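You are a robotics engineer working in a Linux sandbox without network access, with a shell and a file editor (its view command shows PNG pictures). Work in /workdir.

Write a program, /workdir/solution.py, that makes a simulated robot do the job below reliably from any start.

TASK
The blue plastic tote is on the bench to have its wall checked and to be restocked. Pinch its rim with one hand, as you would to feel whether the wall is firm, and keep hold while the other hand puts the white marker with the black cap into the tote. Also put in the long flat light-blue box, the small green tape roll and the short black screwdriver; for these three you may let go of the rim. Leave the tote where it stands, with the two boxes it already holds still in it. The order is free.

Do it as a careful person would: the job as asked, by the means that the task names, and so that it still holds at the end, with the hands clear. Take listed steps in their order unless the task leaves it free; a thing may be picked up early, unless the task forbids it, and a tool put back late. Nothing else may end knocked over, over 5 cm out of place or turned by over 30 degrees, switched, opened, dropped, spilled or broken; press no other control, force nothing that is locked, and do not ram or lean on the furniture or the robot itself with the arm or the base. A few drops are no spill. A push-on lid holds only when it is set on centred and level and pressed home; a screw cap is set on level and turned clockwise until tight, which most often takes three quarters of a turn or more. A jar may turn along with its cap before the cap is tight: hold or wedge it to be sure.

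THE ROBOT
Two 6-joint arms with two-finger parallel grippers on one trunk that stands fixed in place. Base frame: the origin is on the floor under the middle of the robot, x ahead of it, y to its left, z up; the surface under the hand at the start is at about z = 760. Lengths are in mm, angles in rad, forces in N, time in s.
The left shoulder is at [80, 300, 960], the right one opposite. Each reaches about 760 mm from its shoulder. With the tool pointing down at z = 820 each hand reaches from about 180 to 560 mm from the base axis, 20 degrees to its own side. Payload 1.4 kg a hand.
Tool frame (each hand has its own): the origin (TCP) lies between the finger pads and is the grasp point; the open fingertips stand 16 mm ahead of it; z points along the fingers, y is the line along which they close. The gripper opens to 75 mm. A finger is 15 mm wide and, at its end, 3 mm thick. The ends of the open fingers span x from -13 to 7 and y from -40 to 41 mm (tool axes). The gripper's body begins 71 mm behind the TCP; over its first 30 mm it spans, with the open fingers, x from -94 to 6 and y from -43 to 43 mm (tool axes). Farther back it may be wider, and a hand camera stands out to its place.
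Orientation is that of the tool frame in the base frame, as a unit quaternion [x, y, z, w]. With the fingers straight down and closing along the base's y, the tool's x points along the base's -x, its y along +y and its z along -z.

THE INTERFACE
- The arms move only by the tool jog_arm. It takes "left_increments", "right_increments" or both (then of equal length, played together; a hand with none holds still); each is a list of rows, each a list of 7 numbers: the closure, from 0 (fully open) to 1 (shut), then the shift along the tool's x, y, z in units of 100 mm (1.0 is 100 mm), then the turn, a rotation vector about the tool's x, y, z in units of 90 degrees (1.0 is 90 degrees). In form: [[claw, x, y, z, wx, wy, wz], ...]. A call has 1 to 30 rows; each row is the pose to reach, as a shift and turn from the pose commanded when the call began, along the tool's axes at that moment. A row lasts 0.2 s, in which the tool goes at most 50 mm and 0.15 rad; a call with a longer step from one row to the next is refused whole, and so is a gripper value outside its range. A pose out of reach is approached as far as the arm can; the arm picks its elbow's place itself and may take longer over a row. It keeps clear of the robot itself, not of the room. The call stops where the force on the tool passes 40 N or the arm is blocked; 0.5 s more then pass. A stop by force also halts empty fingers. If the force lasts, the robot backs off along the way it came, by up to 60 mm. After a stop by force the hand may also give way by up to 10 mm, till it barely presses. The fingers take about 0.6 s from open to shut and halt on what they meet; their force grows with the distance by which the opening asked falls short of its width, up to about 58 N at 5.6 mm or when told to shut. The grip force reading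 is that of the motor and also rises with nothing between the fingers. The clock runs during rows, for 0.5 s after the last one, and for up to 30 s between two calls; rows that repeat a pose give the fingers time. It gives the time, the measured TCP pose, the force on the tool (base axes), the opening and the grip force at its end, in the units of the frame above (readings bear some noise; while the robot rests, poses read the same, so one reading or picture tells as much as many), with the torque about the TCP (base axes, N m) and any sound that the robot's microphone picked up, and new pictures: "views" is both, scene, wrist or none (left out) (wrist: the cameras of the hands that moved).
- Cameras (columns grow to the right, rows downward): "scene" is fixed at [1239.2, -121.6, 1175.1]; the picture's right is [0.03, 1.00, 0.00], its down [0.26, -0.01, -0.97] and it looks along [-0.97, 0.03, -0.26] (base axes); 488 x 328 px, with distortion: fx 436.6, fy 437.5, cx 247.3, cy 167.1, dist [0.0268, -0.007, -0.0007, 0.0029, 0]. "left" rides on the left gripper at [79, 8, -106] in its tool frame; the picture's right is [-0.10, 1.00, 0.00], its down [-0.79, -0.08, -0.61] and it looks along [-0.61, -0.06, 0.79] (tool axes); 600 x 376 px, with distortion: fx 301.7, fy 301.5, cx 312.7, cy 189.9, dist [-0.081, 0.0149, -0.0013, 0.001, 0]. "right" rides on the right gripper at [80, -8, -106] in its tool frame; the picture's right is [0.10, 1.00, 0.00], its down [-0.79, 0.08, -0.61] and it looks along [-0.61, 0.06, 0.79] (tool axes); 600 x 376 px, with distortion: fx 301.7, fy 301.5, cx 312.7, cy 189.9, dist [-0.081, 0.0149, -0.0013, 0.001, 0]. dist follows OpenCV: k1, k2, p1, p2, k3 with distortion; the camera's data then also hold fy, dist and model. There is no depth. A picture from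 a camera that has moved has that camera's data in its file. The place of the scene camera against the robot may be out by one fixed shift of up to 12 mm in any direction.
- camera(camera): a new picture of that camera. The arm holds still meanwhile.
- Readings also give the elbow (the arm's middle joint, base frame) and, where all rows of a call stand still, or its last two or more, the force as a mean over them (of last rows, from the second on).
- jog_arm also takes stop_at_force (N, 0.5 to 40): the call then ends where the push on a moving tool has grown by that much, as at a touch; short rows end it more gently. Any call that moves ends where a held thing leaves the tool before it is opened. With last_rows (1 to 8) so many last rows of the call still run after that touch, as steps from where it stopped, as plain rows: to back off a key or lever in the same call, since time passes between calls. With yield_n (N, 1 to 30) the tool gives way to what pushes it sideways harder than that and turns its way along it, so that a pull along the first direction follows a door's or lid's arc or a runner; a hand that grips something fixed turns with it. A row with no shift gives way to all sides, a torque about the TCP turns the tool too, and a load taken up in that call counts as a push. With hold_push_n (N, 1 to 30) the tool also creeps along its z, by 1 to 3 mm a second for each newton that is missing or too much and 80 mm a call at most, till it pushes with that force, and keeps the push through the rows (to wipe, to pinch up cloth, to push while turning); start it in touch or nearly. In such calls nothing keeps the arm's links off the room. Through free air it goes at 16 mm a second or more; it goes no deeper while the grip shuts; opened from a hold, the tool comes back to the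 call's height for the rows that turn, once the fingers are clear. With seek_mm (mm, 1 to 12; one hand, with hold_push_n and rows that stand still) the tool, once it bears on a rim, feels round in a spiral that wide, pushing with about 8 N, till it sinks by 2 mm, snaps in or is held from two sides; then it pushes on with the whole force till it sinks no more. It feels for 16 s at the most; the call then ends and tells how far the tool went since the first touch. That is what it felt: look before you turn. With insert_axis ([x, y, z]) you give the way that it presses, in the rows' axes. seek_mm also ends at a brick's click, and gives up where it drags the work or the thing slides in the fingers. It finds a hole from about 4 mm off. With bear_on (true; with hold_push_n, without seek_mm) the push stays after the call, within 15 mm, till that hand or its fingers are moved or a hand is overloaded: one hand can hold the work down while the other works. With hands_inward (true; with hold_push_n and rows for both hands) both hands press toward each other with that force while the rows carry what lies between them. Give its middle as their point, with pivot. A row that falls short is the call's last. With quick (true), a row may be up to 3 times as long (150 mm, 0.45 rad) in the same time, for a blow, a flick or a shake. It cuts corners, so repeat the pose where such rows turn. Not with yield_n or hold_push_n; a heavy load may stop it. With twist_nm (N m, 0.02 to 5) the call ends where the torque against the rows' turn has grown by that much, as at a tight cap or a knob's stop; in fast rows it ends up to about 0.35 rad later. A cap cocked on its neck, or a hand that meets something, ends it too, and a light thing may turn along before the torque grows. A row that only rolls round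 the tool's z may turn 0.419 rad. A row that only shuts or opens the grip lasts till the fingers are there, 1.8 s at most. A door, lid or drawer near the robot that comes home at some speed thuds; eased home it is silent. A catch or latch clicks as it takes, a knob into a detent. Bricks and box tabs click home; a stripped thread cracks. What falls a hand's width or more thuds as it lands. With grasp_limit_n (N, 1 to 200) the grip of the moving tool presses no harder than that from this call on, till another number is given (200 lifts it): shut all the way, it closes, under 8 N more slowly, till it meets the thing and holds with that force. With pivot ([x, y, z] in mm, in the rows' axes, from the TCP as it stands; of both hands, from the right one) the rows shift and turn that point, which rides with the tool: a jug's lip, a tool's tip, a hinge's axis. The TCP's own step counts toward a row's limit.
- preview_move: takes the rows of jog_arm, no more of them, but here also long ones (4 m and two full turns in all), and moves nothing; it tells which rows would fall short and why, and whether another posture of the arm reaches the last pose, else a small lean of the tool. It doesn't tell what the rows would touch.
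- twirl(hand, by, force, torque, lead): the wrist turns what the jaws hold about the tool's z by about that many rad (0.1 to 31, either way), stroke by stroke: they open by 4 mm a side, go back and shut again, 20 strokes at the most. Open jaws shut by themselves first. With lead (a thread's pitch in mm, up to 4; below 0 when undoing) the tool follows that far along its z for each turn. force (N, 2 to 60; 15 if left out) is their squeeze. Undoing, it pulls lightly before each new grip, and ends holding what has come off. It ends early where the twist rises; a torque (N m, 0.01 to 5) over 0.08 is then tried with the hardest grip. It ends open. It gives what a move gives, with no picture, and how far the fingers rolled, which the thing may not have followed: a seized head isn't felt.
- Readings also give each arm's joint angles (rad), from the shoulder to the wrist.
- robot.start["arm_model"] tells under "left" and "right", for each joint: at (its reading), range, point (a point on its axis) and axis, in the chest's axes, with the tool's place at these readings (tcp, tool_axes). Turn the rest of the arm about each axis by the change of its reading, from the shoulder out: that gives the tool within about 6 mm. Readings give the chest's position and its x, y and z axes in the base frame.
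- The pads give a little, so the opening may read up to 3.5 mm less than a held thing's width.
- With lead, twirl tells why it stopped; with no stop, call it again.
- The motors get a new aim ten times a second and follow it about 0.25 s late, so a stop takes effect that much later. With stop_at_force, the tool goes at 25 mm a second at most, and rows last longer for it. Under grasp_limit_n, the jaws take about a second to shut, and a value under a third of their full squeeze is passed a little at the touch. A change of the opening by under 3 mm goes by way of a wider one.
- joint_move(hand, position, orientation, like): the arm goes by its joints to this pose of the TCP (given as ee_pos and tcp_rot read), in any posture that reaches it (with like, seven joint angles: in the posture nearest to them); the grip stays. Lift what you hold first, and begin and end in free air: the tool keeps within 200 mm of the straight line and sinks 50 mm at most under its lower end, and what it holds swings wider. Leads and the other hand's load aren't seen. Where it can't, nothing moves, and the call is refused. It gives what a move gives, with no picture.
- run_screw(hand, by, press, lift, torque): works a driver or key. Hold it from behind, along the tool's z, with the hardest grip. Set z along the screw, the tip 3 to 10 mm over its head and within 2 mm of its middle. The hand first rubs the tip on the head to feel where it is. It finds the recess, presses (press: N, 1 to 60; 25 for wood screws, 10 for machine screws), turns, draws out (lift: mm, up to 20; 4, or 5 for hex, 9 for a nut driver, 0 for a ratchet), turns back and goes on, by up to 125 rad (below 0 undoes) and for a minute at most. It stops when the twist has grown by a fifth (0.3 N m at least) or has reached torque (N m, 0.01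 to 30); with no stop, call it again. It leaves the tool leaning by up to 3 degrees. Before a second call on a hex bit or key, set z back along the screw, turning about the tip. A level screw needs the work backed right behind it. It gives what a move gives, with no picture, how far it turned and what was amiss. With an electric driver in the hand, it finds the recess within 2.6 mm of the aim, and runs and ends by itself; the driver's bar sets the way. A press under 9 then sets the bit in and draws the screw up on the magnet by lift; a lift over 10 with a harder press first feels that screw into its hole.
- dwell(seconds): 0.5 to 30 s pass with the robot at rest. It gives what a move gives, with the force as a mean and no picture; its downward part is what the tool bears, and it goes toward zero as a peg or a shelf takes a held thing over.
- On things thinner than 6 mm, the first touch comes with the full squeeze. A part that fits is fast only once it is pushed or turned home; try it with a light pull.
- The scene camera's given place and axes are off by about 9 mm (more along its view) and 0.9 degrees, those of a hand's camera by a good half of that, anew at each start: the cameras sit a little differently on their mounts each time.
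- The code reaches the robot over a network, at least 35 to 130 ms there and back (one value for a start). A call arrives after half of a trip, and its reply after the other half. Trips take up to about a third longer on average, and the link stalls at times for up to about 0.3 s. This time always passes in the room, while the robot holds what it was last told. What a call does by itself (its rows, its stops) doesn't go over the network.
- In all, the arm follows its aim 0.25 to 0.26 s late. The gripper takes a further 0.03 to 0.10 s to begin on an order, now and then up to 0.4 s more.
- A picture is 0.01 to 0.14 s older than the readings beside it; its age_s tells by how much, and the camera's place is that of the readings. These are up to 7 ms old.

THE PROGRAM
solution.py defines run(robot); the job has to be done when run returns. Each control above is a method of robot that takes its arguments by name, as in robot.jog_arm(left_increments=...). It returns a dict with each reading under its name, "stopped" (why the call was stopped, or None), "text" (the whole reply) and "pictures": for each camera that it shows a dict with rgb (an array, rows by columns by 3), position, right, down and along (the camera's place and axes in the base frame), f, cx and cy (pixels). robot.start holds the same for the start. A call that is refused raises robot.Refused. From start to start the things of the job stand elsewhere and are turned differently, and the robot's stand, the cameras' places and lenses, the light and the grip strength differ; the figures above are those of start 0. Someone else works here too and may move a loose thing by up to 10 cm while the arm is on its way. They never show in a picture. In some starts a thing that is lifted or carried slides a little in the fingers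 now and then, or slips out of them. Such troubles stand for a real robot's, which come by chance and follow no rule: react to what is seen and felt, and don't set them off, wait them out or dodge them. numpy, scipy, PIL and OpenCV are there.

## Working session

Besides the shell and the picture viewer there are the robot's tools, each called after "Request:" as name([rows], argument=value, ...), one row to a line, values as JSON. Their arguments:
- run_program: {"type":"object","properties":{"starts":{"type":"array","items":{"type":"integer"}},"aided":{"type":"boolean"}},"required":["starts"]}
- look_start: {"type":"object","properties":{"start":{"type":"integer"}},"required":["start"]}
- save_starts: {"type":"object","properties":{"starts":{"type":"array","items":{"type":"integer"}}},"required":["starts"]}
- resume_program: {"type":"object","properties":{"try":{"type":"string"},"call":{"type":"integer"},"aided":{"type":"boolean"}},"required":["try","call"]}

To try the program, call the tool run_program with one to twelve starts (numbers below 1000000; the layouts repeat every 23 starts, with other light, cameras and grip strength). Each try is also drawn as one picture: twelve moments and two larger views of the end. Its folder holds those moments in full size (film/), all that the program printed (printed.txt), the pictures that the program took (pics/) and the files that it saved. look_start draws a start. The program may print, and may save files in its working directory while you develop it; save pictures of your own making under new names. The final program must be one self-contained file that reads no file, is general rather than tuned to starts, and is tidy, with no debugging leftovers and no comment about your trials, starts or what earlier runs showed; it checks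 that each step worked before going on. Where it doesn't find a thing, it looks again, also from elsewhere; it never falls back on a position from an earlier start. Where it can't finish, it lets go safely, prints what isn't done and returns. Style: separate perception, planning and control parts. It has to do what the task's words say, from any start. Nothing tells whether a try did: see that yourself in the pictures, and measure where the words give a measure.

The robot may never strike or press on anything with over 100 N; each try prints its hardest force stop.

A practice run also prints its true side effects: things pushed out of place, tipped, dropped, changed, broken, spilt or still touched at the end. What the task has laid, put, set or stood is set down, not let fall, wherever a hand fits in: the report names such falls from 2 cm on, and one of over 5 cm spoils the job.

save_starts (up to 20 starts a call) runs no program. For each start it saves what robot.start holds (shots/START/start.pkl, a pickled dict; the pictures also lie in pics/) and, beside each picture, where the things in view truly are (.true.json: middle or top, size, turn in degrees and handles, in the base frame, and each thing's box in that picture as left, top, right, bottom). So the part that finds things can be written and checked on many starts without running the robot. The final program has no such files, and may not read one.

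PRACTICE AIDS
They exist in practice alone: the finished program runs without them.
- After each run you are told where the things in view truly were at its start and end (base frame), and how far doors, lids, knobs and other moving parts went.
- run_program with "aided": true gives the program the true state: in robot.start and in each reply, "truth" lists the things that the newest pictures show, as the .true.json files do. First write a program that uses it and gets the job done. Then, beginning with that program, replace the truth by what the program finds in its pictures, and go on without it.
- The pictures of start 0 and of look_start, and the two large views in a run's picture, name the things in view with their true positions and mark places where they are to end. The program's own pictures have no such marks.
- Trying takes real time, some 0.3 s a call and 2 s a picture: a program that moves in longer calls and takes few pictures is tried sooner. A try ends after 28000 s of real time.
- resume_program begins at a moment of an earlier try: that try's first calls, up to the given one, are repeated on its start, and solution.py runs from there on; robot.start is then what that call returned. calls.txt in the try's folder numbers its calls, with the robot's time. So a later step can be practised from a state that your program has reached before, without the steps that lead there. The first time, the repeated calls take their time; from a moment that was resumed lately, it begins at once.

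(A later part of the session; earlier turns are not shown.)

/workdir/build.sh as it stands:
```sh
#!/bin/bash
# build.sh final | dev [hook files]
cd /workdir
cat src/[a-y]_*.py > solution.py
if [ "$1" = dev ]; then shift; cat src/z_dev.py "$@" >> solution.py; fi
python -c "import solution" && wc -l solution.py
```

```bash
cd /workdir; cat src/c_see.py src/d_world.py
```

```text
# ======================================================================================
# Perception
# ======================================================================================


def sample(image, pixels):
    pixels = np.clip(pixels, -1e4, 1e4).astype(np.float32)
    return cv2.remap(image, pixels[..., 0], pixels[..., 1], cv2.INTER_LINEAR)


class View:
    """A wrist picture, scaled so that the bench is white, with a mask of its usable pixels."""

    def __init__(self, picture, bench_colour):
        self.picture = picture
        self.focus = picture["f"]
        self.image = picture["rgb"].astype(np.float32) / np.float32(bench_colour)
        self.usable = np.zeros(self.image.shape[:2], np.float32)
        self.usable[2:-2, 2:-2] = 1

    def project(self, points):
        """Pixels of points given in the camera's frame."""
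        p = self.picture
        depth = np.maximum(points[..., 2], 1)
        x, y = points[..., 0] / depth, points[..., 1] / depth
        r = x * x + y * y
        k1, k2, p1, p2, k3 = p["dist"]
        gain = 1 + r * (k1 + r * (k2 + r * k3))
        return np.stack([p["f"] * (x * gain + 2 * p1 * x * y + p2 * (r + 2 * x * x)) + p["cx"],
                         p["fy"] * (y * gain + p1 * (r + 2 * y * y) + 2 * p2 * x * y) + p["cy"]], -1)

    def sees(self, pixels):
        return sample(self.usable, pixels) > 0.99

    def outline(self, pose, points, step=4):
        """Points along the outline of a convex piece, their pixels and outward normals."""
        seen = apply(pose, points)
        flat = seen[:, :2] / np.maximum(seen[:, 2:], 10) * self.focus
        ring = cv2.convexHull(flat.astype(np.float32), returnPoints=False)[:, 0]
        ring = np.r_[ring, ring[0]]
        length = np.r_[0, np.cumsum(np.clip(norm(np.diff(flat[ring], axis=0)), 1e-6, 900))]
        stations = np.arange(step / 2, max(length[-1], step), step)
        k = np.minimum(np.searchsorted(length, stations), len(ring) - 1) - 1
        edge = points[ring[k + 1]] - points[ring[k]]
        on_model = points[ring[k]] + edge * ((stations - length[k]) / np.diff(length)[k])[:, None]
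        pixels = self.project(apply(pose, on_model))
        tangent = unit(self.project(apply(pose, on_model + 0.1 * unit(edge))) - pixels)
        return on_model, pixels, np.c_[tangent[:, 1], -tangent[:, 0]]

    def silhouette(self, pose, points, margin):
        mask = np.zeros(self.usable.shape, np.uint8)
        points = _ahead(apply(pose, points))
        if len(points):
            polygon = self.outline(np.eye(4), points, 12)[1]
            polygon *= np.minimum(1, 3000 / norm(polygon))[:, None]
            polygon = polygon.round().astype(np.int32)
            cv2.fillPoly(mask, [polygon], 1)
            cv2.polylines(mask, [polygon], True, 1, 2 * margin + 1)
        return mask > 0

    def cover(self, thing, pose, margin):
        return np.any([self.silhouette(pose, part.points, margin) for part in thing.parts], 0)

    def hide_gripper(self, tool, gap):
        """Mask the camera's own hand; `tool` is its pose in the camera's frame."""
        pieces = [finger_piece(i, gap, sign) for i in range(4) for sign in (-1, 1)]
        for points in pieces + [grid([-94, 7], [-52, 52], [-63, -82])]:
            self.usable[self.silhouette(tool, points, 4)] = 0

    def hide_spheres(self, spheres):
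        for sphere in spheres[spheres[:, 2] > 1.5 * spheres[:, 3] + 0.3 * norm(spheres[:, :2])]:
            size = 1.2 * self.focus * sphere[3] * norm(sphere[:3]) / sphere[2] ** 2
            cv2.circle(self.usable, self.project(sphere[:3]).round().astype(int).tolist(),
                       int(size) + 3, 0, -1)

    def edges(self, pixels, normals, part, reach):
        """Along each normal, the best edge across which the cue falls: offset and strength."""
        offsets = np.arange(-reach - 3, reach + 3.01, 0.5)
        line = pixels[:, None] + normals[:, None] * offsets[:, None]
        aside = normals[:, None, ::-1] * [-1, 1]
        colours = sum(sample(self.image, line + k * aside) for k in (-1, 0, 1)) / 3
        usable, value, offsets = self.sees(line), part.cue(colours), offsets[6:-6]
        slope = norm(colours[:, 8:-4] - colours[:, 4:-8])
        fall = ramp(value[:, :-12] - value[:, 12:], part.contrast, 1) * (usable[:, :-12] & usable[:, 12:])
        peak = np.zeros(slope.shape, bool)
        peak[:, 1:-1] = (slope[:, 1:-1] >= slope[:, 2:]) & (slope[:, 1:-1] > slope[:, :-2])
        score = np.sqrt(slope) * fall * peak * np.exp(-0.5 * (offsets / reach) ** 2)
        rows, best = np.arange(len(score)), np.clip(score.argmax(1), 1, len(offsets) - 2)
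        before, at, after = (slope[rows, best + k] for k in (-1, 0, 1))
        fraction = np.clip(0.5 * (before - after) / np.minimum(before - 2 * at + after, -1e-6), -1, 1)
        return offsets[best] + 0.5 * fraction, ramp(score[rows, best], 0.02, 0.2)

    def trace(self, pose, parts, reach):
        """Match the outlines of a model's parts to edges in the picture."""
        rows, total = [np.zeros((0, 10))], 0
        eye = place_of(inverse(pose))
        for index, part in enumerate(parts):
            if part.cue is None:
                continue
            on_model, pixels, normals = self.outline(pose, part.points)
            keep = apply(pose, on_model)[:, 2] > 20
            for other in (parts[i] for i in part.hidden_by):
                if other.cue in (part.cue, None) or not _in_front(part.points, other.points, eye):
                    keep &= ~_covered(apply(pose, on_model), apply(pose, other.points),
                                      1.5 / self.focus)
            total += keep.sum()
            keep &= self.sees(np.stack([pixels - 5 * normals, pixels + 5 * normals])).all(0)
            if keep.any():
                on_model, pixels, normals = on_model[keep], pixels[keep], normals[keep]
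                offset, strength = self.edges(pixels, normals, part, reach)
                found = pixels + normals * offset[:, None]
                due = part.cue(sample(self.image, (pixels + 5 * normals)[None])[0]) > part.excuse
                rows.append(tagged(np.c_[on_model, found, normals, strength, due], index))
        rows = np.vstack(rows)
        return Trace(rows[:, :3], rows[:, 3:5], rows[:, 5:7], rows[:, 7], rows[:, 8] > 0,
                     rows[:, 9].astype(int), len(rows) / max(total, 1))


class Trace(NamedTuple):
    on_model: np.ndarray
    found: np.ndarray       # pixels of the edges
    normals: np.ndarray
    strength: np.ndarray
    due: np.ndarray         # whether there ought to be an edge
    part: np.ndarray
    in_view: float


def _ahead(points, depth=15):
    """Cut off what lies behind the camera of a convex piece given in its frame."""
    behind, ahead = points[points[:, 2] < depth, None], points[points[:, 2] >= depth]
    share = (depth - behind[..., 2:]) / (ahead - behind)[..., 2:]
    return np.vstack([ahead, *(behind + share * (ahead - behind))])


def _in_front(points, neighbour, eye):
    """Whether the eye is on this piece's side of the joint with its neighbour."""
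    toward = neighbour.mean(0) - points.mean(0)
    return eye @ toward < (points @ toward).max()


def _covered(points, cover, margin):
    """Which points fall within the outline of the convex `cover`, as the camera sees them."""
    points, cover = (p[:, :2] / np.maximum(p[:, 2:], 10) for p in (points, cover))
    ring = cover[cv2.convexHull(cover.astype(np.float32), returnPoints=False)[:, 0]]
    outward = unit((np.roll(ring, -1, 0) - ring)[:, ::-1] * [1, -1])
    return (points @ outward.T - dot(ring, outward) < margin).all(1)


class Fit(NamedTuple):
    pose: np.ndarray        # of the model, in the camera's frame
    offset: np.ndarray      # twist from that pose to where the edges alone would put it
    spread: np.ndarray      # covariance of that twist
    support: float          # share of the visible outline that lies on an edge
    weakest: float          # the same, for the worst of the model's four sides
    in_view: float          # share of the outline that is visible

    @property
    def merit(self):
        return self.support * np.sqrt(self.weakest) * ramp(self.in_view, 0, 0.8)


def fit_outline(view, parts, guess, leeway, reach):
    """Move a model from the guessed pose, within the leeway, onto its edges in the picture.

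    Besides the pose, each part may swell a little: for blur, and for the model's roughness.
    """
    leeway = np.asarray(leeway, float)
    steps = twist(np.vstack([np.zeros(6), np.diag(leeway * 1e-3)]))
    roughness = np.array([part.roughness for part in parts])
    pose, swell = guess, np.zeros(len(parts))
    for span in np.geomspace(max(reach, 3), 3, 5):
        trace = view.trace(pose, parts, span)
        if len(trace.found) < 8:
            return Fit(pose, np.zeros(6), np.eye(6), 0.0, 0.0, 0.0)
        slack = roughness[trace.part] * view.focus / apply(pose, trace.on_model)[:, 2]
        swell_slopes = np.eye(len(parts))[:, trace.part] * np.hypot(0.5, slack)
        noise = np.hypot(0.9, slack)
        for scale in span / np.array([2, 3, 4]):
            misses = dot(view.project(apply(pose @ steps, trace.on_model)) - trace.found, trace.normals)
            miss = misses[0] + swell @ swell_slopes
            slopes = np.vstack([(misses[1:] - misses[0]) * 1e3, swell_slopes])
            weights = trace.strength / (1 + (miss / np.maximum(scale, noise)) ** 2) ** 2 / noise ** 2
            curvature, pull = slopes * weights / 2 @ slopes.T, slopes * weights / 2 @ miss
            strain = np.r_[untwist(inverse(guess) @ pose) / leeway, swell]
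            step = -np.linalg.solve(curvature + np.eye(len(pull)), pull + strain)
            pose, swell = pose @ twist(step[:6] * leeway), swell + step[6:]
    # The same once more with next to no leeway prior, so that the filter gets the edges' word alone.
    prior = np.r_[np.full(6, 0.01), np.ones(len(parts))]
    spread = np.linalg.inv(curvature + np.diag(prior))
    offset = -spread @ (pull + np.r_[np.zeros(6), strain[6:]]) - step
    on_edge = (np.abs(miss) < 1.5 * noise) & (trace.strength > 0.2)
    amiss = ~on_edge & trace.due
    side = np.round(np.arctan2(slopes[1] / leeway[1], slopes[0] / leeway[0]) / (90 * DEG)) % 4
    weakest = min(1 - amiss[side == k].sum() / ((on_edge | amiss)[side == k].sum() + 2) for k in range(4))
    return Fit(pose, offset[:6] * leeway, spread[:6, :6] * np.outer(leeway, leeway),
               on_edge.sum() / ((on_edge | amiss).sum() + 1), weakest, trace.in_view)


def likeness(view, thing, pose):
    """How well the colours on and round a thing at this pose agree with its own; 1 at best."""
    pixels = view.project(apply(pose, thing.probes[:, :3]))[None]
    seen, expected = view.sees(pixels)[0], thing.probes[:, 3]
    found = np.clip(thing.cue(sample(view.image, pixels))[0], expected.min(), expected.max())
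    error = (found - expected) / np.ptp(expected)
    groups = [seen & (expected == value) for value in set(expected)]
    return min([np.mean(1 / (1 + (3 * error[group]) ** 2)) for group in groups if group.any()], default=0)


def search(view, camera, thing, level, area, step=4.0):
    """Likely poses of a thing lying at the given height within (x0, x1, y0, y1), best first.

    For each place and yaw, the cue at the thing's probes is correlated with what is expected.
    """
    pad = int(norm(thing.probes[:, :2]).max() / step) + 2
    xs, ys = (np.arange(low - pad * step, high + pad * step, step)
              for low, high in (area[:2], area[2:]))
    rows, cols = len(xs) - 2 * pad, len(ys) - 2 * pad
    cue, layers = thing.cue(view.image), {}
    for z in set(thing.probes[:, 2]):
        points = apply(inverse(camera), np.stack(np.broadcast_arrays(xs[:, None], ys, level + z), -1))
        pixels = view.project(points)
        seen = (view.sees(pixels) & (points[..., 2] > 20)).astype(np.float32)
        value = sample(cue, pixels) * seen
        layers[z] = np.stack([seen, value, value * value])
    floor = np.float32(0.1 * thing.probes[:, 3].var())
    scores = []
    for yaw in thing.search_yaws:
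        cells = np.round(apply(turn(Z, yaw), thing.probes[:, :3])[:, :2] / step).astype(int) + pad
        sums = {value: np.zeros((3, rows, cols), np.float32) for value in thing.probes[:, 3].tolist()}
        for (i, j), (z, value) in zip(cells, thing.probes[:, 2:].tolist()):
            sums[value] += layers[z][:, i:i + rows, j:j + cols]
        count, total, square = sum(sums.values())
        count = np.maximum(count, 1)
        mean, expected = total / count, sum(v * s[0] for v, s in sums.items()) / count
        joint = sum(v * s[1] for v, s in sums.items()) / count - mean * expected
        expected_spread = sum(v * v * s[0] for v, s in sums.items()) / count - expected ** 2
        score = joint / np.sqrt((expected_spread + floor) * (square / count - mean ** 2 + floor))
        scores.append(score * ramp(count / len(thing.probes), 0.0, 0.7))
    scores, found = np.array(scores), []
    while len(found) < 4 and scores.max() > 0.45:
        k, i, j = np.unravel_index(scores.argmax(), scores.shape)
        found.append(lying(xs[i + pad], ys[j + pad], level, thing.search_yaws[k]))
        scores[:, max(i - 6, 0):i + 7, max(j - 6, 0):j + 7] = 0
    return found


class World:
    """Kalman filter over where the things lie and how far each hand is from where it reads.

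    A hand's error is a fixed offset of each joint plus some play that changes as it moves.
    """

    JOINT_OFFSETS = np.full(6, 1.5 * DEG)
    PLAY = np.array([3, 3, 3, 0.012, 0.012, 0.012])
    UNKNOWN = np.array([100, 100, 1.0])

    def __init__(self):
        self.slots = {side: np.arange(12) + 12 * i for i, side in enumerate(SIDES)}
        self.slots.update({thing: np.arange(3) + 24 + 3 * i for i, thing in enumerate(THINGS)})
        spread = np.r_[np.tile(np.r_[self.JOINT_OFFSETS, self.PLAY], 2),
                       np.tile(self.UNKNOWN, len(THINGS))]
        self.state, self.covariance = np.zeros(len(spread)), np.diag(spread ** 2)
        self.levels = {}
        self.first_places = {}
        self.last_read = {}

    def knows(self, thing):
        return thing in self.levels

    def in_tote(self, thing):
        return self.levels.get(thing) == STOCK_Z

    def forget(self, thing):
        self.levels.pop(thing, None)

    def put(self, thing, pose, level):
        """Start the estimate of a thing anew. What lies in the tote is kept in the tote's frame."""
        slot = self.slots[thing]
        self.first_places.setdefault(thing, place_of(pose))
        if level == STOCK_Z:
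            pose = inverse(self.pose(TOTE)) @ pose
        if thing is TOTE and np.cos(yaw_of(pose) - self.state[slot[2]]) < 0:
            pose = pose @ turn(Z, 180 * DEG)
        self.levels[thing] = level
        self.state[slot] = pose[0, 3], pose[1, 3], yaw_of(pose)
        self.covariance[slot, :] = self.covariance[:, slot] = 0
        self.covariance[slot, slot] = self.UNKNOWN ** 2

    def others(self, *things):
        """The loose things whose place is known, but for these."""
        return [other for other in LOOSE if self.knows(other) and other not in things]

    def pose(self, thing, state=None):
        x, y, yaw = (self.state if state is None else state)[..., self.slots[thing]].T
        if self.in_tote(thing):
            return self.pose(TOTE, state) @ lying(x, y, STOCK_HEIGHT, yaw)
        return lying(x, y, TABLE_Z, yaw)

    def true_tool(self, side, read, state=None):
        error = (self.state if state is None else state)[..., self.slots[side]]
        return Posture(side, read).nudged(error[..., :6]) @ twist(error[..., 6:])

    def read_tool(self, side, true):
        """What the hand will read when it truly has this pose."""
        first = true @ inverse(self.true_tool(side, true)) @ true
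        return first @ inverse(self.true_tool(side, first)) @ true

    def follow(self, side, read):
        """Note where a hand is now; the farther it has come, the less is known of its play."""
        distance, angle = apart(self.last_read.get(side, read), read)
        self.last_read[side] = read
        kept, slot = np.exp(-(distance + 200 * angle + 2) / 300), self.slots[side][6:]
        self.state[slot] *= kept
        self.covariance[slot, :] *= kept
        self.covariance[:, slot] *= kept
        self.covariance[slot, slot] += (1 - kept ** 2) * self.PLAY ** 2

    def update(self, thing, shot, mount, fit):
        """Take in a sighting. One that doesn't agree with the estimate means the thing has moved."""
        state, covariance, surprise = self._weigh(thing, shot, mount, fit)
        if surprise > 30:
            self.put(thing, self.true_tool(shot.side, shot.read) @ mount @ fit.pose, self.levels[thing])
            state, covariance, surprise = self._weigh(thing, shot, mount, fit)
        if surprise <= 30:
            self.state, self.covariance = state, covariance

    def _weigh(self, thing, shot, mount, fit):
        sight = place_of(inverse(fit.pose))
        noise = fit.spread + np.diag(np.r_[0.7, 0.7, 1.0, np.full(3, 2.5 / thing.length)] ** 2)
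        noise[:3, :3] += np.outer(sight, sight) / thing.length ** 2
        steps = np.vstack([np.zeros(len(self.state)), 1e-5 * np.eye(len(self.state))])
        state = self.state
        for _ in range(3):
            camera = self.true_tool(shot.side, shot.read, state + steps) @ mount
            expected = untwist(inverse(camera @ fit.pose) @ self.pose(thing, state + steps))
            slopes = (expected[1:] - expected[0]).T / 1e-5
            news = fit.offset - expected[0] + slopes @ (state - self.state)
            weight = np.linalg.inv(slopes @ self.covariance @ slopes.T + noise)
            gain = self.covariance @ slopes.T @ weight
            state = self.state + gain @ news
        kept = np.eye(len(state)) - gain @ slopes
        return state, kept @ self.covariance @ kept.T + gain @ noise @ gain.T, news @ weight @ news


class Shot(NamedTuple):
    """A wrist picture, with what is needed to make sense of it."""
    side: str
    picture: dict
    read: np.ndarray
    gap: float
    other_arm: np.ndarray       # spheres


class Guess(NamedTuple):
    quality: float      # 1 at best
    thing: Thing
    pose: np.ndarray
    level: float


class Eyes:
    """Finds the things in wrist pictures and keeps the world up to date."""

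    BENCH_AREA = (280, 700, -680, 680)
    NUDGES = np.vstack([np.zeros(3), circle(14, [0], 6), circle(28, [0], 10)])
    # What a fit must have to count as a sighting: support, weakest side, share in view.
    STRICT, FAIR, LENIENT = (0.7, 0.6, 0.8), (0.55, 0.3, 0.3), (0.45, 0.0, 0.15)

    def __init__(self, world):
        self.world = world
        self.mounts = dict(CAMERA_MOUNTS)
        self.bench_colours = {}

    def calibrate(self, shots):
        """Learn the bench's colour, and from the fingers how the camera sits on its hand."""
        side, gap = shots[0].side, shots[0].gap
        tool = inverse(CAMERA_MOUNTS[side])
        bench = grid(np.arange(390, 580, 8), SIDES[side] * np.arange(180, 560, 8), [TABLE_Z])
        colours = []
        for shot in shots:
            view = View(shot.picture, 1)
            view.hide_gripper(tool, gap)
            pixels = view.project(apply(tool @ inverse(shot.read), bench))[None]
            colours.append(sample(view.image, pixels)[view.sees(pixels)])
        self.bench_colours[side] = np.median(np.vstack(colours), 0)
        brightest = np.max([shot.picture["rgb"] for shot in shots], 0)
        view = View({**shots[0].picture, "rgb": brightest}, self.bench_colours[side])
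        view.usable[270:] = 0
        fingers = []
        for sign in (-1, 1):
            tip = len(fingers)
            fingers += [Part(finger_piece(0, gap, sign), darkness, (tip + 1,)),
                        Part(finger_piece(1, gap, sign), darkness, (tip, tip + 2)),
                        Part(finger_piece(2, gap, sign))]
        for reach in (30, 8):
            tool = fit_outline(view, fingers, tool, [4, 4, 4, 0.006, 0.006, 0.006], reach).pose
        self.mounts[side] = inverse(tool)

    def best_guess(self, shots, thing, levels):
        """The place, at one of these heights, that looks most like the thing in any of the pictures."""
        best = Guess(0.0, thing, np.eye(4), TABLE_Z)
        for shot, level in product(shots, levels):
            view, camera = self._view(shot, thing, level), self._camera(shot)
            for other in self.world.others(thing):
                view.usable[view.cover(other, inverse(camera) @ self.world.pose(other), 0)] = 0
            for pose in search(view, camera, thing, level, self._area(level)):
                fit = self._match(view, camera, thing, pose, self.NUDGES[:7 if thing is TOTE else 1])
                quality = fit.merit * np.sqrt(likeness(view, thing, fit.pose))
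                if quality > best.quality:
                    best = Guess(quality, thing, camera @ fit.pose, level)
        return best

    def adopt(self, guess, shots):
        """Take a guess for the thing's place, and refine it in the pictures."""
        self.world.put(guess.thing, guess.pose, guess.level)
        for shot in shots:
            self.track(shot, guess.thing, bystanders=())

    def track(self, shot, aim, bar=FAIR, bystanders=THINGS, load=None):
        """Bring the known things up to date, trying harder for the aim; tells whether that is seen."""
        self.world.follow(shot.side, shot.read)
        seen = []
        for thing in THINGS:
            if not (self.world.knows(thing) and (thing is aim or thing in bystanders)):
                continue
            view = self._view(shot, thing, self.world.levels[thing])
            if load:
                held = inverse(self.mounts[shot.side]) @ load.in_hand
                view.usable[view.cover(load.transfer.thing, held, 8)] = 0
            fit = self._match(view, self._camera(shot), thing, self.world.pose(thing),
                              self.NUDGES if thing is aim else self.NUDGES[:1])
            if self._convincing(thing, fit, bar if thing is aim else self.STRICT):
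                self.world.update(thing, shot, self.mounts[shot.side], fit)
                seen.append(thing)
        return aim in seen

    def hidden(self, shot, thing):
        """Whether the tote or the fingers keep a loose thing from showing in this picture."""
        view = self._view(shot, thing, self.world.levels[thing])
        pose = inverse(self._camera(shot)) @ self.world.pose(thing)
        return thing is not TOTE and view.trace(pose, thing.parts, 3).in_view < 0.35

    def in_hand(self, shot, thing, guess):
        """The pose in the tool's frame of a held thing, which may have slid down from the guess."""
        view, mount = self._view(shot), self.mounts[shot.side]
        down = inverse(shot.read)[:3, :3] @ -Z * [1, 0, 1]
        pose, needed = guess, 0.5
        for slide in (0, 7, 14):
            fit = fit_outline(view, thing.parts, inverse(mount) @ shift(slide * down) @ guess,
                              [6, 0.5, 3, 0.01, 0.12, 0.02], 16)
            if fit.support > needed:
                pose, needed = mount @ fit.pose, 1.5 * fit.support
            needed = max(needed, 0.75)
        return pose

    def _camera(self, shot):
        return self.world.true_tool(shot.side, shot.read) @ self.mounts[shot.side]

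    def _view(self, shot, thing=TOTE, level=TABLE_Z):
        """The picture, masked down to where a thing at this height could show."""
        view = View(shot.picture, self.bench_colours[shot.side])
        to_camera = inverse(self._camera(shot))
        view.hide_gripper(inverse(self.mounts[shot.side]), shot.gap)
        view.hide_spheres(moved(to_camera, shot.other_arm))
        if thing is not TOTE and self.world.knows(TOTE):
            swollen = self.world.pose(TOTE) @ np.diag([1.02, 1.015, 1.01, 1])
            tote = view.cover(TOTE, to_camera @ swollen, 2)
            view.usable[tote if level == TABLE_Z else ~tote] = 0
        return view

    def _area(self, level):
        if level == TABLE_Z:
            return self.BENCH_AREA
        x, y, _ = place_of(self.world.pose(TOTE))
        return x - 150, x + 150, y - 150, y + 150

    @staticmethod
    def _match(view, camera, thing, pose, nudges):
        """Fit a thing's outline from this pose and, while one of its sides is amiss, from beside it."""
        guess, best = inverse(camera) @ pose, None
        reach = np.clip(10 * view.focus / norm(place_of(guess)), 8, 20)
        for nudge in nudges:
            fit = fit_outline(view, thing.parts, guess @ shift(nudge),
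                              [12, 12, 8, 0.04, 0.04, 0.12], reach)
            if best is None or fit.merit > 1.1 * best.merit:
                best = fit
            if best.weakest > 0.7 or best.in_view == 0:
                break
        return best

    @staticmethod
    def _convincing(thing, fit, bar):
        enough = 0.11 if thing is TOTE else bar[2]      # a corner of the tote will do
        return fit.support >= bar[0] and fit.weakest >= bar[1] and fit.in_view >= enough
```

```bash
cd /workdir; cat src/e_plan.py src/z_dev.py
```

```text
# ======================================================================================
# Planning
# ======================================================================================

BLOCKED = 100.0             # the cost of what can't be done
AWKWARD = 12.0              # the cost from which a grip is a last resort
TIP_CLEARANCE = 2.0         # between the fingertips and the surface under a thing
RELEASE_WIDENING = 12.0
PINCH_OPENING = 38.0
NUDGE_OPENING, NUDGE_STROKE = 0.0, 60.0
RIM_CLEARANCE = 23.0        # under a load
CARRY_Z = TABLE_Z + RIM_HEIGHT + 40     # of the TCP, with a load
TRAVEL_Z = TABLE_Z + RIM_HEIGHT + 70    # of the TCP, empty


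def upright(position, heading, lean):
    """A tool pose with the camera behind it, leaning so that the fingers point ahead."""
    return shift(position) @ turn(Z, heading) @ turn(Y, -lean) @ DOWN


def backed_off(tool, z, least=0):
    """The tool's pose, drawn back along its fingers to this height."""
    return tool @ shift(min((z - tool[2, 3]) / tool[2, 2], -least) * Z)


def viewpoint(grip):
    """A pose from which the hand's camera has the place of a grip well in view."""
    return backed_off(grip, TRAVEL_Z + 15, 90) @ shift(15 * X)


def overlook(side, tote):
    """A pose from which the hand's camera sees into the tote."""
    way = (place_of(tote) - [60, 300 * SIDES[side], 0]) * [1, 1, 0]
    return upright(place_of(tote) - 75 * unit(way) + 230 * Z, 0.7 * np.arctan2(way[1], way[0]), 13 * DEG)


def route(side, start, goal, step):
    """Poses within reach that lead from start to goal, as straight as may be."""
    sweep = Posture(side, goal).heading - Posture(side, start).heading
    rest = untwist(turn(Z, -sweep) @ goal @ inverse(start))[3:]
    way = place_of(goal) - place_of(start)
    count = int(max(norm(way), 260 * (abs(sweep) + norm(rest))) / step) + 1
    share = np.arange(1, count + 1) / count
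    poses = (shift(place_of(start) + np.outer(share, way)) @ turn(Z, share * sweep)
             @ spin(np.outer(share, rest)) @ shift(-place_of(start)) @ start)
    return within_reach(side, poses)


def in_short_steps(poses):
    """The same way, with no step longer than a row may be."""
    way = []
    for start, end in zip(poses, poses[1:]):
        step = untwist(inverse(start) @ end)
        count = int(max(norm(step[:3]) / 45, norm(step[3:]) / 0.13)) + 1
        way.extend(start @ twist(np.outer(np.arange(count) / count, step)))
    return np.array(way + [poses[-1]])


def within_reach(side, poses):
    """The poses, each shifted toward or away from the shoulder as little as brings it in reach."""
    amounts = sorted(np.arange(-160, 82, 2.0), key=abs)
    choices = shift(np.multiply.outer(amounts, Posture(side, poses).outward)) @ poses
    first = np.argmax(Posture(side, choices).reach_slack > 3, 0)
    return choices[first, np.arange(len(poses))]


def clear_of_walls(tote, spheres):
    """The least distance of each set of spheres from the tote's walls."""
    local = apply(inverse(tote), spheres[..., :3])
    flat = np.abs(local[..., :2])
    outside = np.concatenate([flat - RIM_OUTER, local[..., 2:] - RIM_HEIGHT], -1)
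    outer = norm(np.maximum(outside, 0)) + np.minimum(outside.max(-1), 0)
    inner = (RIM_INNER - flat).min(-1)
    distance = np.where(inner > 0, np.hypot(inner, np.maximum(outside[..., 2], 0)), outer)
    return (distance - spheres[..., 3]).min(-1)


def clear_of(obstacle, spheres):
    """The least distance of each set of spheres from the obstacle's spheres."""
    flat, least = spheres.reshape(-1, 4), np.inf
    for sphere in obstacle:
        least = np.minimum(least, cdist(flat[:, :3], sphere[None, :3])[:, 0] - sphere[3])
    return (least - flat[:, 3]).reshape(spheres.shape[:-1]).min(-1)


def squeeze_cost(room, ample, tight):
    """Nothing with ample room; a little less room than tight is a last resort."""
    least = tight - 4
    return np.where(room < least, BLOCKED, 3 * ramp(room, ample, tight) ** 2 + 12 * ramp(room, tight, least))


def rolled(thing, angle):
    """A turn about the line along which a thing is gripped."""
    return shift(thing.grip_height * Z) @ turn(X, angle) @ shift(-thing.grip_height * Z)


def tips_height(tool, gap):
    return apply(tool, fingertips(gap))[..., 2].min(-1)


class Transfer(NamedTuple):
    thing: Thing
    side: str
    grip: np.ndarray        # the tool's pose in the thing's frame, as it lies
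    in_hand: np.ndarray     # the thing's pose in the tool's frame, once it is held
    spot: np.ndarray        # the thing's pose in the tote's frame, as it is let go
    cost: float


class Nudge(NamedTuple):
    thing: Thing
    side: str
    start: np.ndarray       # the tool's poses in the thing's frame, as it lies
    end: np.ndarray
    cost: float


@dataclass
class Load:
    """A thing in the hand."""
    transfer: Transfer
    origin: np.ndarray      # its pose, and the surface's height, where it was taken up
    level: float
    in_hand: np.ndarray     # its pose in the tool's frame, as last seen

    def lowest(self, tool):
        thing = self.transfer.thing
        return min(apply(tool @ self.in_hand, thing.points)[:, 2].min(),
                   tips_height(tool, thing.width + RELEASE_WIDENING) - 1)

    def carried(self, tool):
        """The tool's pose, at the height at which the load clears the rim."""
        return raised(tool, TABLE_Z + RIM_HEIGHT + RIM_CLEARANCE - self.lowest(tool))

    def drawn_out(self, tool, tote):
        """The tool's pose with the load out from under the rim; None if it can go straight up."""
        tools = shift(np.vstack([np.zeros(3), circle(25, [25], 12)])) @ tool
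        room = clear_of_walls(tote, moved(tools @ self.in_hand, self.transfer.thing.spheres))
        return tools[room.argmax()] if self.level == TABLE_Z and room[0] < 16 else None

    def laid(self, pose, level):
        """The tool's pose that has the thing, as it sits in the hand, just over this place."""
        tool = pose @ inverse(self.transfer.in_hand)
        tool = shift(place_of(pose) - place_of(tool @ self.in_hand)) @ tool
        return raised(tool, level + 1.5 - self.lowest(tool))


class Planner:
    """Chooses grips, spots in the tote and the place of the pinch, by what they cost."""

    def __init__(self, world):
        self.world = world
        self.snags = np.zeros((0, 4))       # spheres where the fingers have failed to get

    def avoid(self, tool, gap):
        self.snags = np.vstack([self.snags, moved(tool, finger_spheres(gap)[:4])])

    def sides_for(self, thing):
        """Both sides, the nearer to the thing first."""
        leftward = self.world.pose(thing)[1, 3] - self.world.pose(TOTE)[1, 3]
        return sorted(SIDES, key=lambda side: -SIDES[side] * leftward)

    def transfers(self, things, side, other_arm):
        """The best transfer of the first thing that leaves room for the rest; None if there is none."""
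        first = self._options(things[0], side, other_arm, things)
        options = [first] + [self._options(thing, self.sides_for(thing)[0], None, things)
                             for thing in things[1:]]
        options = [option for option in options if option is first or len(option.cost)]
        if not len(first.cost):
            return None
        axes = np.ix_(*[np.arange(len(option.cost)) for option in options])
        total = sum(option.cost.astype(np.float32)[axis] for option, axis in zip(options, axes))
        for later in range(len(options)):
            for earlier in range(later):
                crowding = self._crowding(options[earlier], options[later])
                total += crowding[axes[earlier], axes[later]]
        best = np.unravel_index(total.argmin(), total.shape)[0]
        return Transfer(first.thing, side, *(column[best] for column in first[2:]))

    def pinch(self, side, thing):
        """The tool's pose, in the tote's frame, for a pinch that lets the other hand bring the thing."""
        across, along = (RIM_OUTER + RIM_INNER) / 2
        places = [(sign * across, y, 90 * DEG) for sign in (-1, 1) for y in range(-90, 91, 30)]
        places += [(x, sign * along, 0) for sign in (-1, 1) for x in range(-50, 51, 25)]
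        places = np.array(places)
        flip, pitch, roll = grid([0, 180], range(-20, 31, 10), [-6, 0, 6]).T * DEG
        grips = (lying(places[:, :1], places[:, 1:2], RIM_HEIGHT - 2, places[:, 2:] + flip)
                 @ turn(X, roll) @ turn(Y, -pitch) @ DOWN @ shift([3, 0, -4]))
        tools = self.world.pose(TOTE) @ grips
        spheres = Posture(side, tools).spheres(PINCH_OPENING)
        own_side = ((spheres[..., 1] * SIDES[side]) - spheres[..., 3]).min(-1)
        cost = (self._reach_cost(side, raised(tools, 35)) + (pitch / (30 * DEG)) ** 2
                + (roll / (6 * DEG)) ** 2 + self._snag_cost(spheres)
                + squeeze_cost(clear_of_walls(self.world.pose(TOTE), spheres), 7, 4))
        order = cost - own_side / 40
        best, least = None, BLOCKED
        for i in np.argsort(order.min(1))[:6]:
            k = order[i].argmin()
            transfer = self._options(thing, OTHER[side], spheres[i, k], [thing])
            total = cost[i, k] + transfer.cost.min(initial=BLOCKED)
            if total < least:
                best, least = grips[i, k], total
        return best

    def transfer_cost(self, thing):
        """What the best transfer of a thing would cost if both hands were free."""
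        costs = (self._options(thing, side, None, [thing]).cost for side in self.sides_for(thing))
        return next((cost.min() for cost in costs if len(cost)), BLOCKED)

    def nudge(self, thing, side, other_arm, home):
        """The best stroke of the shut fingertips that brings a thing into the open, or tips it over."""
        pose = self.world.pose(thing)
        index, heading, gap = grid(range(len(thing.spheres)), thing.push_ways, [7, 12, 18]).T
        sphere, way = thing.spheres[index.astype(int)], turn(Z, heading)[:, :3, 0]
        tips = sphere[:, :3] - way * (sphere[:, 3] + gap)[:, None]
        # The farther from its middle it is pushed, the more it turns and the less it shifts.
        lever = np.abs(np.cross(tips, way)[:, 2]) / (thing.length / 2)
        pushed = pose @ shift(way * NUDGE_STROKE / (1 + lever[:, None]))
        gain = self._confinement(thing, pose, home) - self._confinement(thing, pushed, home)
        useful = gain > 1 if thing in GOODS else lever < 0.1
        keep = np.flatnonzero(useful & (clear_of(thing.spheres, tagged(tips, 0)[:, None]) > 0.7 * gap))
        if not len(keep):
            return None
        k, yaw, roll, pitch = grid(keep, [90, 180, 270], range(-30, 31, 10), [-15, 0, 15, 30]).T
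        k = k.astype(int)
        starts = (lying(*tips[k].T, heading[k] + yaw * DEG) @ turn(X, roll * DEG)
                  @ turn(Y, -pitch * DEG) @ DOWN @ shift(-fingertips(0).mean(0)))
        ends = shift(way[k] * (gap[k] + NUDGE_STROKE)[:, None]) @ starts
        cost = (roll / 25) ** 2 + (pitch / 30) ** 2 - gain[k]
        for tools, ignored in ((pose @ starts, []), (pose @ ends, [thing])):
            spheres = Posture(side, tools).spheres(NUDGE_OPENING)
            cost += self._reach_cost(side, raised(tools, 25))
            cost += self._obstacle_cost(spheres, ignored, other_arm)
        best = cost.argmin()
        return Nudge(thing, side, starts[best], ends[best], cost[best]) if cost[best] < 40 else None

    def _confinement(self, thing, poses, home):
        """How hemmed in a thing would lie, and how far from the strip of bench known to be free."""
        middle = moved(poses, np.array([[0, 0, 10, thing.width / 2]]))
        strip = np.mean([place[0] for place in self.world.first_places.values()])
        astray = norm(place_of(poses)[..., :2] - [(strip + home[0]) / 2, home[1]])
        return 12 * ramp(self._room(middle, [thing]), 80, 0) + astray / 20

    def _reach_cost(self, side, tools):
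        posture = Posture(side, self.world.read_tool(side, tools))
        return squeeze_cost(posture.slack, 28, 5) + 0.3 * (posture.swivel / (90 * DEG)) ** 2

    def _snag_cost(self, spheres):
        return 5 * ramp(clear_of(self.snags, spheres), 14, 0) if len(self.snags) else 0

    def _room(self, spheres, ignored):
        room = clear_of_walls(self.world.pose(TOTE), spheres)
        for thing in self.world.others(*ignored):
            room = np.minimum(room, clear_of(moved(self.world.pose(thing), thing.spheres), spheres))
        return room

    def _obstacle_cost(self, spheres, ignored, other_arm):
        cost = squeeze_cost(self._room(spheres, ignored), 16, 3) + self._snag_cost(spheres)
        return cost if other_arm is None else cost + squeeze_cost(clear_of(other_arm, spheres), 55, 15)

    def _grips(self, thing, side, other_arm):
        """For each way of holding a thing, the best way to take it up: grip, in-hand pose, cost."""
        flips, spins = ([0], np.arange(0, 360, 15)) if thing.round else ([0, 180], [0])
        along, flip, pitch = grid(thing.grip_places, flips, range(-15, 41, 5)).T[..., None]
        spin_angle, roll = grid(spins, [0] if thing.round else [0, -4, 4, -8, 8, -12, 12]).T
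        hold = (lying(along, 0, thing.grip_height, flip * DEG) @ turn(Y, -pitch * DEG) @ DOWN
                @ shift(3 * X))
        attitude = turn(Z, spin_angle * DEG) @ rolled(thing, roll * DEG)
        grip = attitude @ hold
        depth = (TIP_CLEARANCE - tips_height(grip, thing.opening)) / grip[..., 2, 2]
        hold = hold @ shift(depth[..., None] * Z)
        grip = attitude @ hold
        tools = self.world.pose(thing) @ grip
        spheres = Posture(side, tools).spheres(thing.opening)
        beyond = np.where(spheres[..., 2] - spheres[..., 3] < TABLE_Z + 110,
                          spheres[..., 0] + spheres[..., 3], 0).max(-1) - tools[..., 0, 3]
        cost = (self._reach_cost(side, raised(tools, thing.height + 5))
                + 2 * ramp(Posture(side, at_height(tools, CARRY_Z)).reach_slack, 5, -40)
                + self._obstacle_cost(spheres, [thing], other_arm) + 0.5 * ramp(beyond, 70, 120)
                + (pitch / 30) ** 2 + (roll / 7) ** 2 + np.abs(along - thing.grip_places[0]) / 25)
        rows, best = np.arange(len(cost)), cost.argmin(1)
        possible = cost[rows, best] < BLOCKED
        rows, best = rows[possible], best[possible]
        return grip[rows, best], inverse(hold[rows, best]), cost[rows, best]

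    @staticmethod
    def _spots(thing):
        """Poses in the tote's frame in which a thing rests wholly on the two boxes."""
        x, y, yaw = grid([*range(-60, 61, 12), -52, 52], range(-66, 67, 22), thing.spot_yaws).T
        spots = lying(x, y, STOCK_HEIGHT, yaw)
        borne = (np.abs(moved(spots, thing.spheres)[..., :2]) <= [72, 93]).all((1, 2))
        may_roll_off = (thing is MARKER) & (x != 0)
        return spots[borne], 2.0 * may_roll_off[borne]

    def _options(self, thing, side, other_arm, to_be_moved):
        """The possible transfers of a thing, as a Transfer of arrays: the best for each spot."""
        grips, in_hands, grip_costs = self._grips(thing, side, other_arm)
        spots, spot_costs = self._spots(thing)
        tote = self.world.pose(TOTE)
        spot_costs = spot_costs + self._obstacle_cost(moved(tote @ spots, thing.spheres), to_be_moved, None)
        rolls = np.arange(-thing.max_roll, thing.max_roll + DEG, 8 * DEG)
        s, g, r = grid(np.flatnonzero(spot_costs < BLOCKED), range(len(grips)),
                       range(len(rolls))).reshape(-1, 3).T.astype(int)
        poses = spots[s] @ rolled(thing, rolls)[r]
        tools = tote @ poses @ inverse(in_hands)[g]
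        cost = spot_costs[s] + grip_costs[g] + 1.5 * (rolls[r] / thing.max_roll) ** 2
        keep = np.flatnonzero(Posture(side, tools).slack > -10)
        if len(keep):
            cost[keep] += self._reach_cost(side, at_height(tools[keep], CARRY_Z))
            keep = keep[_best_of_each(s[keep], cost[keep], 12 if other_arm is None else 60)]
        if len(keep):
            gap = thing.width + RELEASE_WIDENING
            above = at_height(tools[keep], CARRY_Z + 20)
            spheres = Posture(side, tools[keep]).spheres(gap)
            spheres = np.concatenate([spheres, Posture(side, above).spheres(gap)], 1)
            cost[keep] += self._obstacle_cost(spheres, to_be_moved, other_arm)
            keep = keep[_best_of_each(s[keep], cost[keep], 1)]
            keep = keep[_best_of_each(dot(place_of(spots[s[keep]]), [1, 1000, 0]), cost[keep],
                                      len(thing.spot_yaws) // 2)]
        return Transfer(thing, side, grips[g[keep]], in_hands[g[keep]], poses[keep], cost[keep])

    @staticmethod
    def _crowding(earlier, later):
        """The cost of each later option beside each earlier one: the thing and its fingers need room."""
        fingers = finger_spheres(later.thing.width + RELEASE_WIDENING)[:24]
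        spheres = np.concatenate([moved(later.spot, later.thing.spheres),
                                  moved(later.spot @ inverse(later.in_hand), fingers)], 1)
        room = [clear_of(moved(spot, earlier.thing.spheres), spheres) for spot in earlier.spot]
        return squeeze_cost(np.array(room), 16, 4).astype(np.float32)


def _best_of_each(groups, cost, count):
    """Indices of the cheapest possible entries, at most `count` of each group."""
    order = np.lexsort((cost, groups))
    rank = np.arange(len(order)) - np.searchsorted(groups[order], groups[order])
    return order[(rank < count) & (cost[order] < BLOCKED)]




# ---------------- DEV HARNESS (not in the final program) ----------------
import pickle, traceback
np.set_printoptions(suppress=True, precision=1, linewidth=200)
_NAMES={TOTE:'blue tote',MARKER:'marker pen',BOX:'nozzle strip box',TAPE:'insulating tape',SCREWDRIVER:'stubby screwdriver',BOX_ON_EDGE:'nozzle strip box'}
_LOG={'calls':[],'disc':[],'obs':[],'inhand':[]}; _TRUTH={}; _LINES=[]
def _say(*a): _LINES.append(' '.join(str(x) for x in a))
class _Rec:
    def __init__(s,robot):
        s.robot=robot; s.start=robot.start; s.Refused=robot.Refused; s.note(robot.start); s.n=0
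    def note(s,r):
        for t in r.get('truth') or []: _TRUTH[t['name']]=t
    def jog_arm(s,**k):
        r=s.robot.jog_arm(**k); s.note(r); s.n+=1
        _LOG['calls'].append((k,r))
        h='left' if 'left_increments' in k else 'right'; rows=np.array(k[h+'_increments'])
        if k['views']=='none': _say(f"  #{s.n} t{r['time_s']:.1f} {h[0]} n{len(rows)} d{rows[-1,1:4]*100} {'F' if 'stop_at_force' in k else ''} -> {r[h+'_ee_pos']} gap {r[h+'_finger_gap']} ff {r[h+'_finger_force']} F {r[h+'_contact_force']}", r['stopped'] or '', *[l for l in r['text'].split('\n') if not l.startswith(('time_s','left_','right_','chest','stopped')) and 'joints allow' not in l])
        return r
def _tp(thing):
    t=_TRUTH.get(_NAMES[thing])
    return None if t is None else (lying(t['centre'][0],t['centre'][1],t['foot_top_z'][0],t['yaw']*DEG))
_match=Eyes._match; _FITS=[]
def _match2(view,camera,thing,pose,nudges):
    f=_match(view,camera,thing,pose,nudges); _FITS.append((thing,f,view,camera)); return f
Eyes._match=staticmethod(_match2)
def _err(s,thing,W=None):
    W=s.world.pose(thing) if W is None else W; e=f"at {W[:3,3].round()} {yaw_of(W)/DEG:.0f}"
    if _tp(thing) is not None: e+=f" err {(W[:2,3]-_tp(thing)[:2,3]).round()} {((yaw_of(W)-yaw_of(_tp(thing)))/DEG+90)%180-90:.0f}"
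    return e
def _fs(f): return f"s{f.support:.2f} w{f.weakest:.2f} v{f.in_view:.2f}"
_disc=Eyes.best_guess
def _disc2(s,shots,thing,levels):
    _FITS.clear(); r=_disc(s,shots,thing,levels)
    c=sorted([(f.merit*np.sqrt(likeness(v,t,f.pose)),f,cam@f.pose,likeness(v,t,f.pose)) for t,f,v,cam in _FITS],key=lambda x:-x[0])
    other=[x for x in c if norm(x[2][:2,3]-c[0][2][:2,3])>60]
    _say('   DISCOVER',thing.name,*[f"| q{q:.2f} {_fs(f)} l{l:.2f} {_err(s,thing,W)}" for q,f,W,l in c[:1]+other[:1]])
    _LOG['disc'].append(dict(shots=[tuple(x) for x in shots],thing=thing.name,levels=levels,before=_snap(s),mounts=dict(s.mounts),bench=dict(s.bench_colours),truth=dict(_TRUTH)))
    return r
Eyes.best_guess=_disc2
def _snap(s): return (s.world.state.copy(),s.world.covariance.copy(),{k.name:v for k,v in s.world.levels.items()})
_obs=Eyes.track
def _obs2(s,shot,aim,bar=Eyes.FAIR,bystanders=THINGS,load=None):
    held,in_hand=(load.transfer.thing,load.in_hand) if load else (None,None)
    before=_snap(s)
    t0=s.world.true_tool(shot.side,shot.read); _FITS.clear()
    r=_obs(s,shot,aim,bar,bystanders,load)
    seen=[t for t,f,_,_ in _FITS if Eyes._convincing(t,f,bar if t is aim else Eyes.STRICT)]
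    for t,f,v,_ in _FITS:
        if t is aim and f.in_view>0.05: _say('     ','SEE' if r else 'no ' if bystanders else 'n/a',t.name[:8],_err(s,t),_fs(f),f"l{likeness(v,t,f.pose):.2f} obs{len(_LOG['obs'])}")
    t1=s.world.true_tool(shot.side,shot.read); d=untwist(inverse(shot.read)@t1); c=untwist(inverse(t0)@t1)
    if bystanders: _say(f"    obs{len(_LOG['obs'])} {shot.side} hand err {d[:3].round()} {d[3:]/DEG} change {c[:3].round()} {c[3:]/DEG}",*[t.name[:4] for t in seen if t is not aim])
    tr=next((r_.get('truth') for _,r_ in _LOG['calls'][::-1] if r_.get('pictures',{}).get(shot.side) is shot.picture),None)
    _LOG['obs'].append(dict(shot=tuple(shot),wanted=[aim.name],bystanders=bool(bystanders),held=held and held.name,in_hand=in_hand,before=before,tool=t1,mount=s.mounts[shot.side],bench=s.bench_colours[shot.side],
        poses={t.name:s.world.pose(t) for t in s.world.levels},seen=[t.name for t in seen],truth=tr,fits={t.name:tuple(f) for t,f,_,_ in _FITS}))
    return r
Eyes.track=_obs2
_ih=Eyes.in_hand
def _ih2(s,shot,thing,guess):
    r=_ih(s,shot,thing,guess); d=untwist(inverse(guess)@r) if r is not None else None
    _say('    in hand',thing.name,*(('none',) if d is None else (d[:3],d[3:]/DEG)))
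    _LOG['inhand'].append(dict(shot=tuple(shot),thing=thing.name,guess=guess,result=r,mount=s.mounts[shot.side],bench=s.bench_colours[shot.side]))
    return r
Eyes.in_hand=_ih2
def _wrap(name):
    f=getattr(Job,name)
    def g(s,*a,**k):
        extra=''
        if a and isinstance(a[0],Transfer):
            t=a[0]; tool=s.world.pose(TOTE)@t.spot@inverse(t.in_hand)
            extra=f"{t.thing.name} {t.side} cost {t.cost:.1f} spot {t.spot[:2,3]} {yaw_of(t.spot)/DEG:.0f} tilt {np.arccos(min(1,-tool[2,2]))/DEG:.0f} slack {Posture(t.side,tool).slack:.0f} goal {place_of(tool)}"
        if a and isinstance(a[0],Nudge):
            t=a[0]; P=s.world.pose(t.thing); tool=P@t.start
            extra=f"{t.thing.name} {t.side} cost {t.cost:.1f} tip {apply(t.start,fingertips(0)).mean(0)} stroke {place_of(P@t.end)-place_of(tool)} tilt {np.arccos(min(1,-tool[2,2]))/DEG:.0f} slack {Posture(t.side,tool).slack:.0f} goal {place_of(tool)}"
        _say('==',name,extra)
        try: return f(s,*a,**k)
        except Setback as e: _say('!!',e); raise
    setattr(Job,name,g)
for _n in ('survey','pinch_rim','plan','pick_up','set_down','release','put_back','withdraw','push'): _wrap(_n)
_run=run
def run(robot):
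    try: _run(_Rec(robot))
    except Exception: print(traceback.format_exc())
    finally:
        open('trace.txt','w').write('\n'.join(_LINES)+'\n'); pickle.dump(_LOG,open('log.pkl','wb'))
```

```bash
cd /workdir; cat dev/h_marker.py; cat dev/dig.sh; ls runs | tail -5; ./build.sh dev
```

```text
def _do(s):
    s.survey(); s.world.first_places[MARKER]=np.array([505.,-289,760]); s.persist(MARKER)
Job.do=_do
#!/bin/bash
# digest of runs: dig.sh 008 [pattern]
for d in /workdir/runs/$1_*; do echo "## $(basename $d)"; grep -E "${2:-DISCOVER|  no  |!!|reach|stopped}" $d/trace.txt | sed 's/  */ /g' | cut -c1-${W:-190} | uniq; done
019_start219
020_start219
021_start19
022_start219
023_start222
1805 solution.py
```

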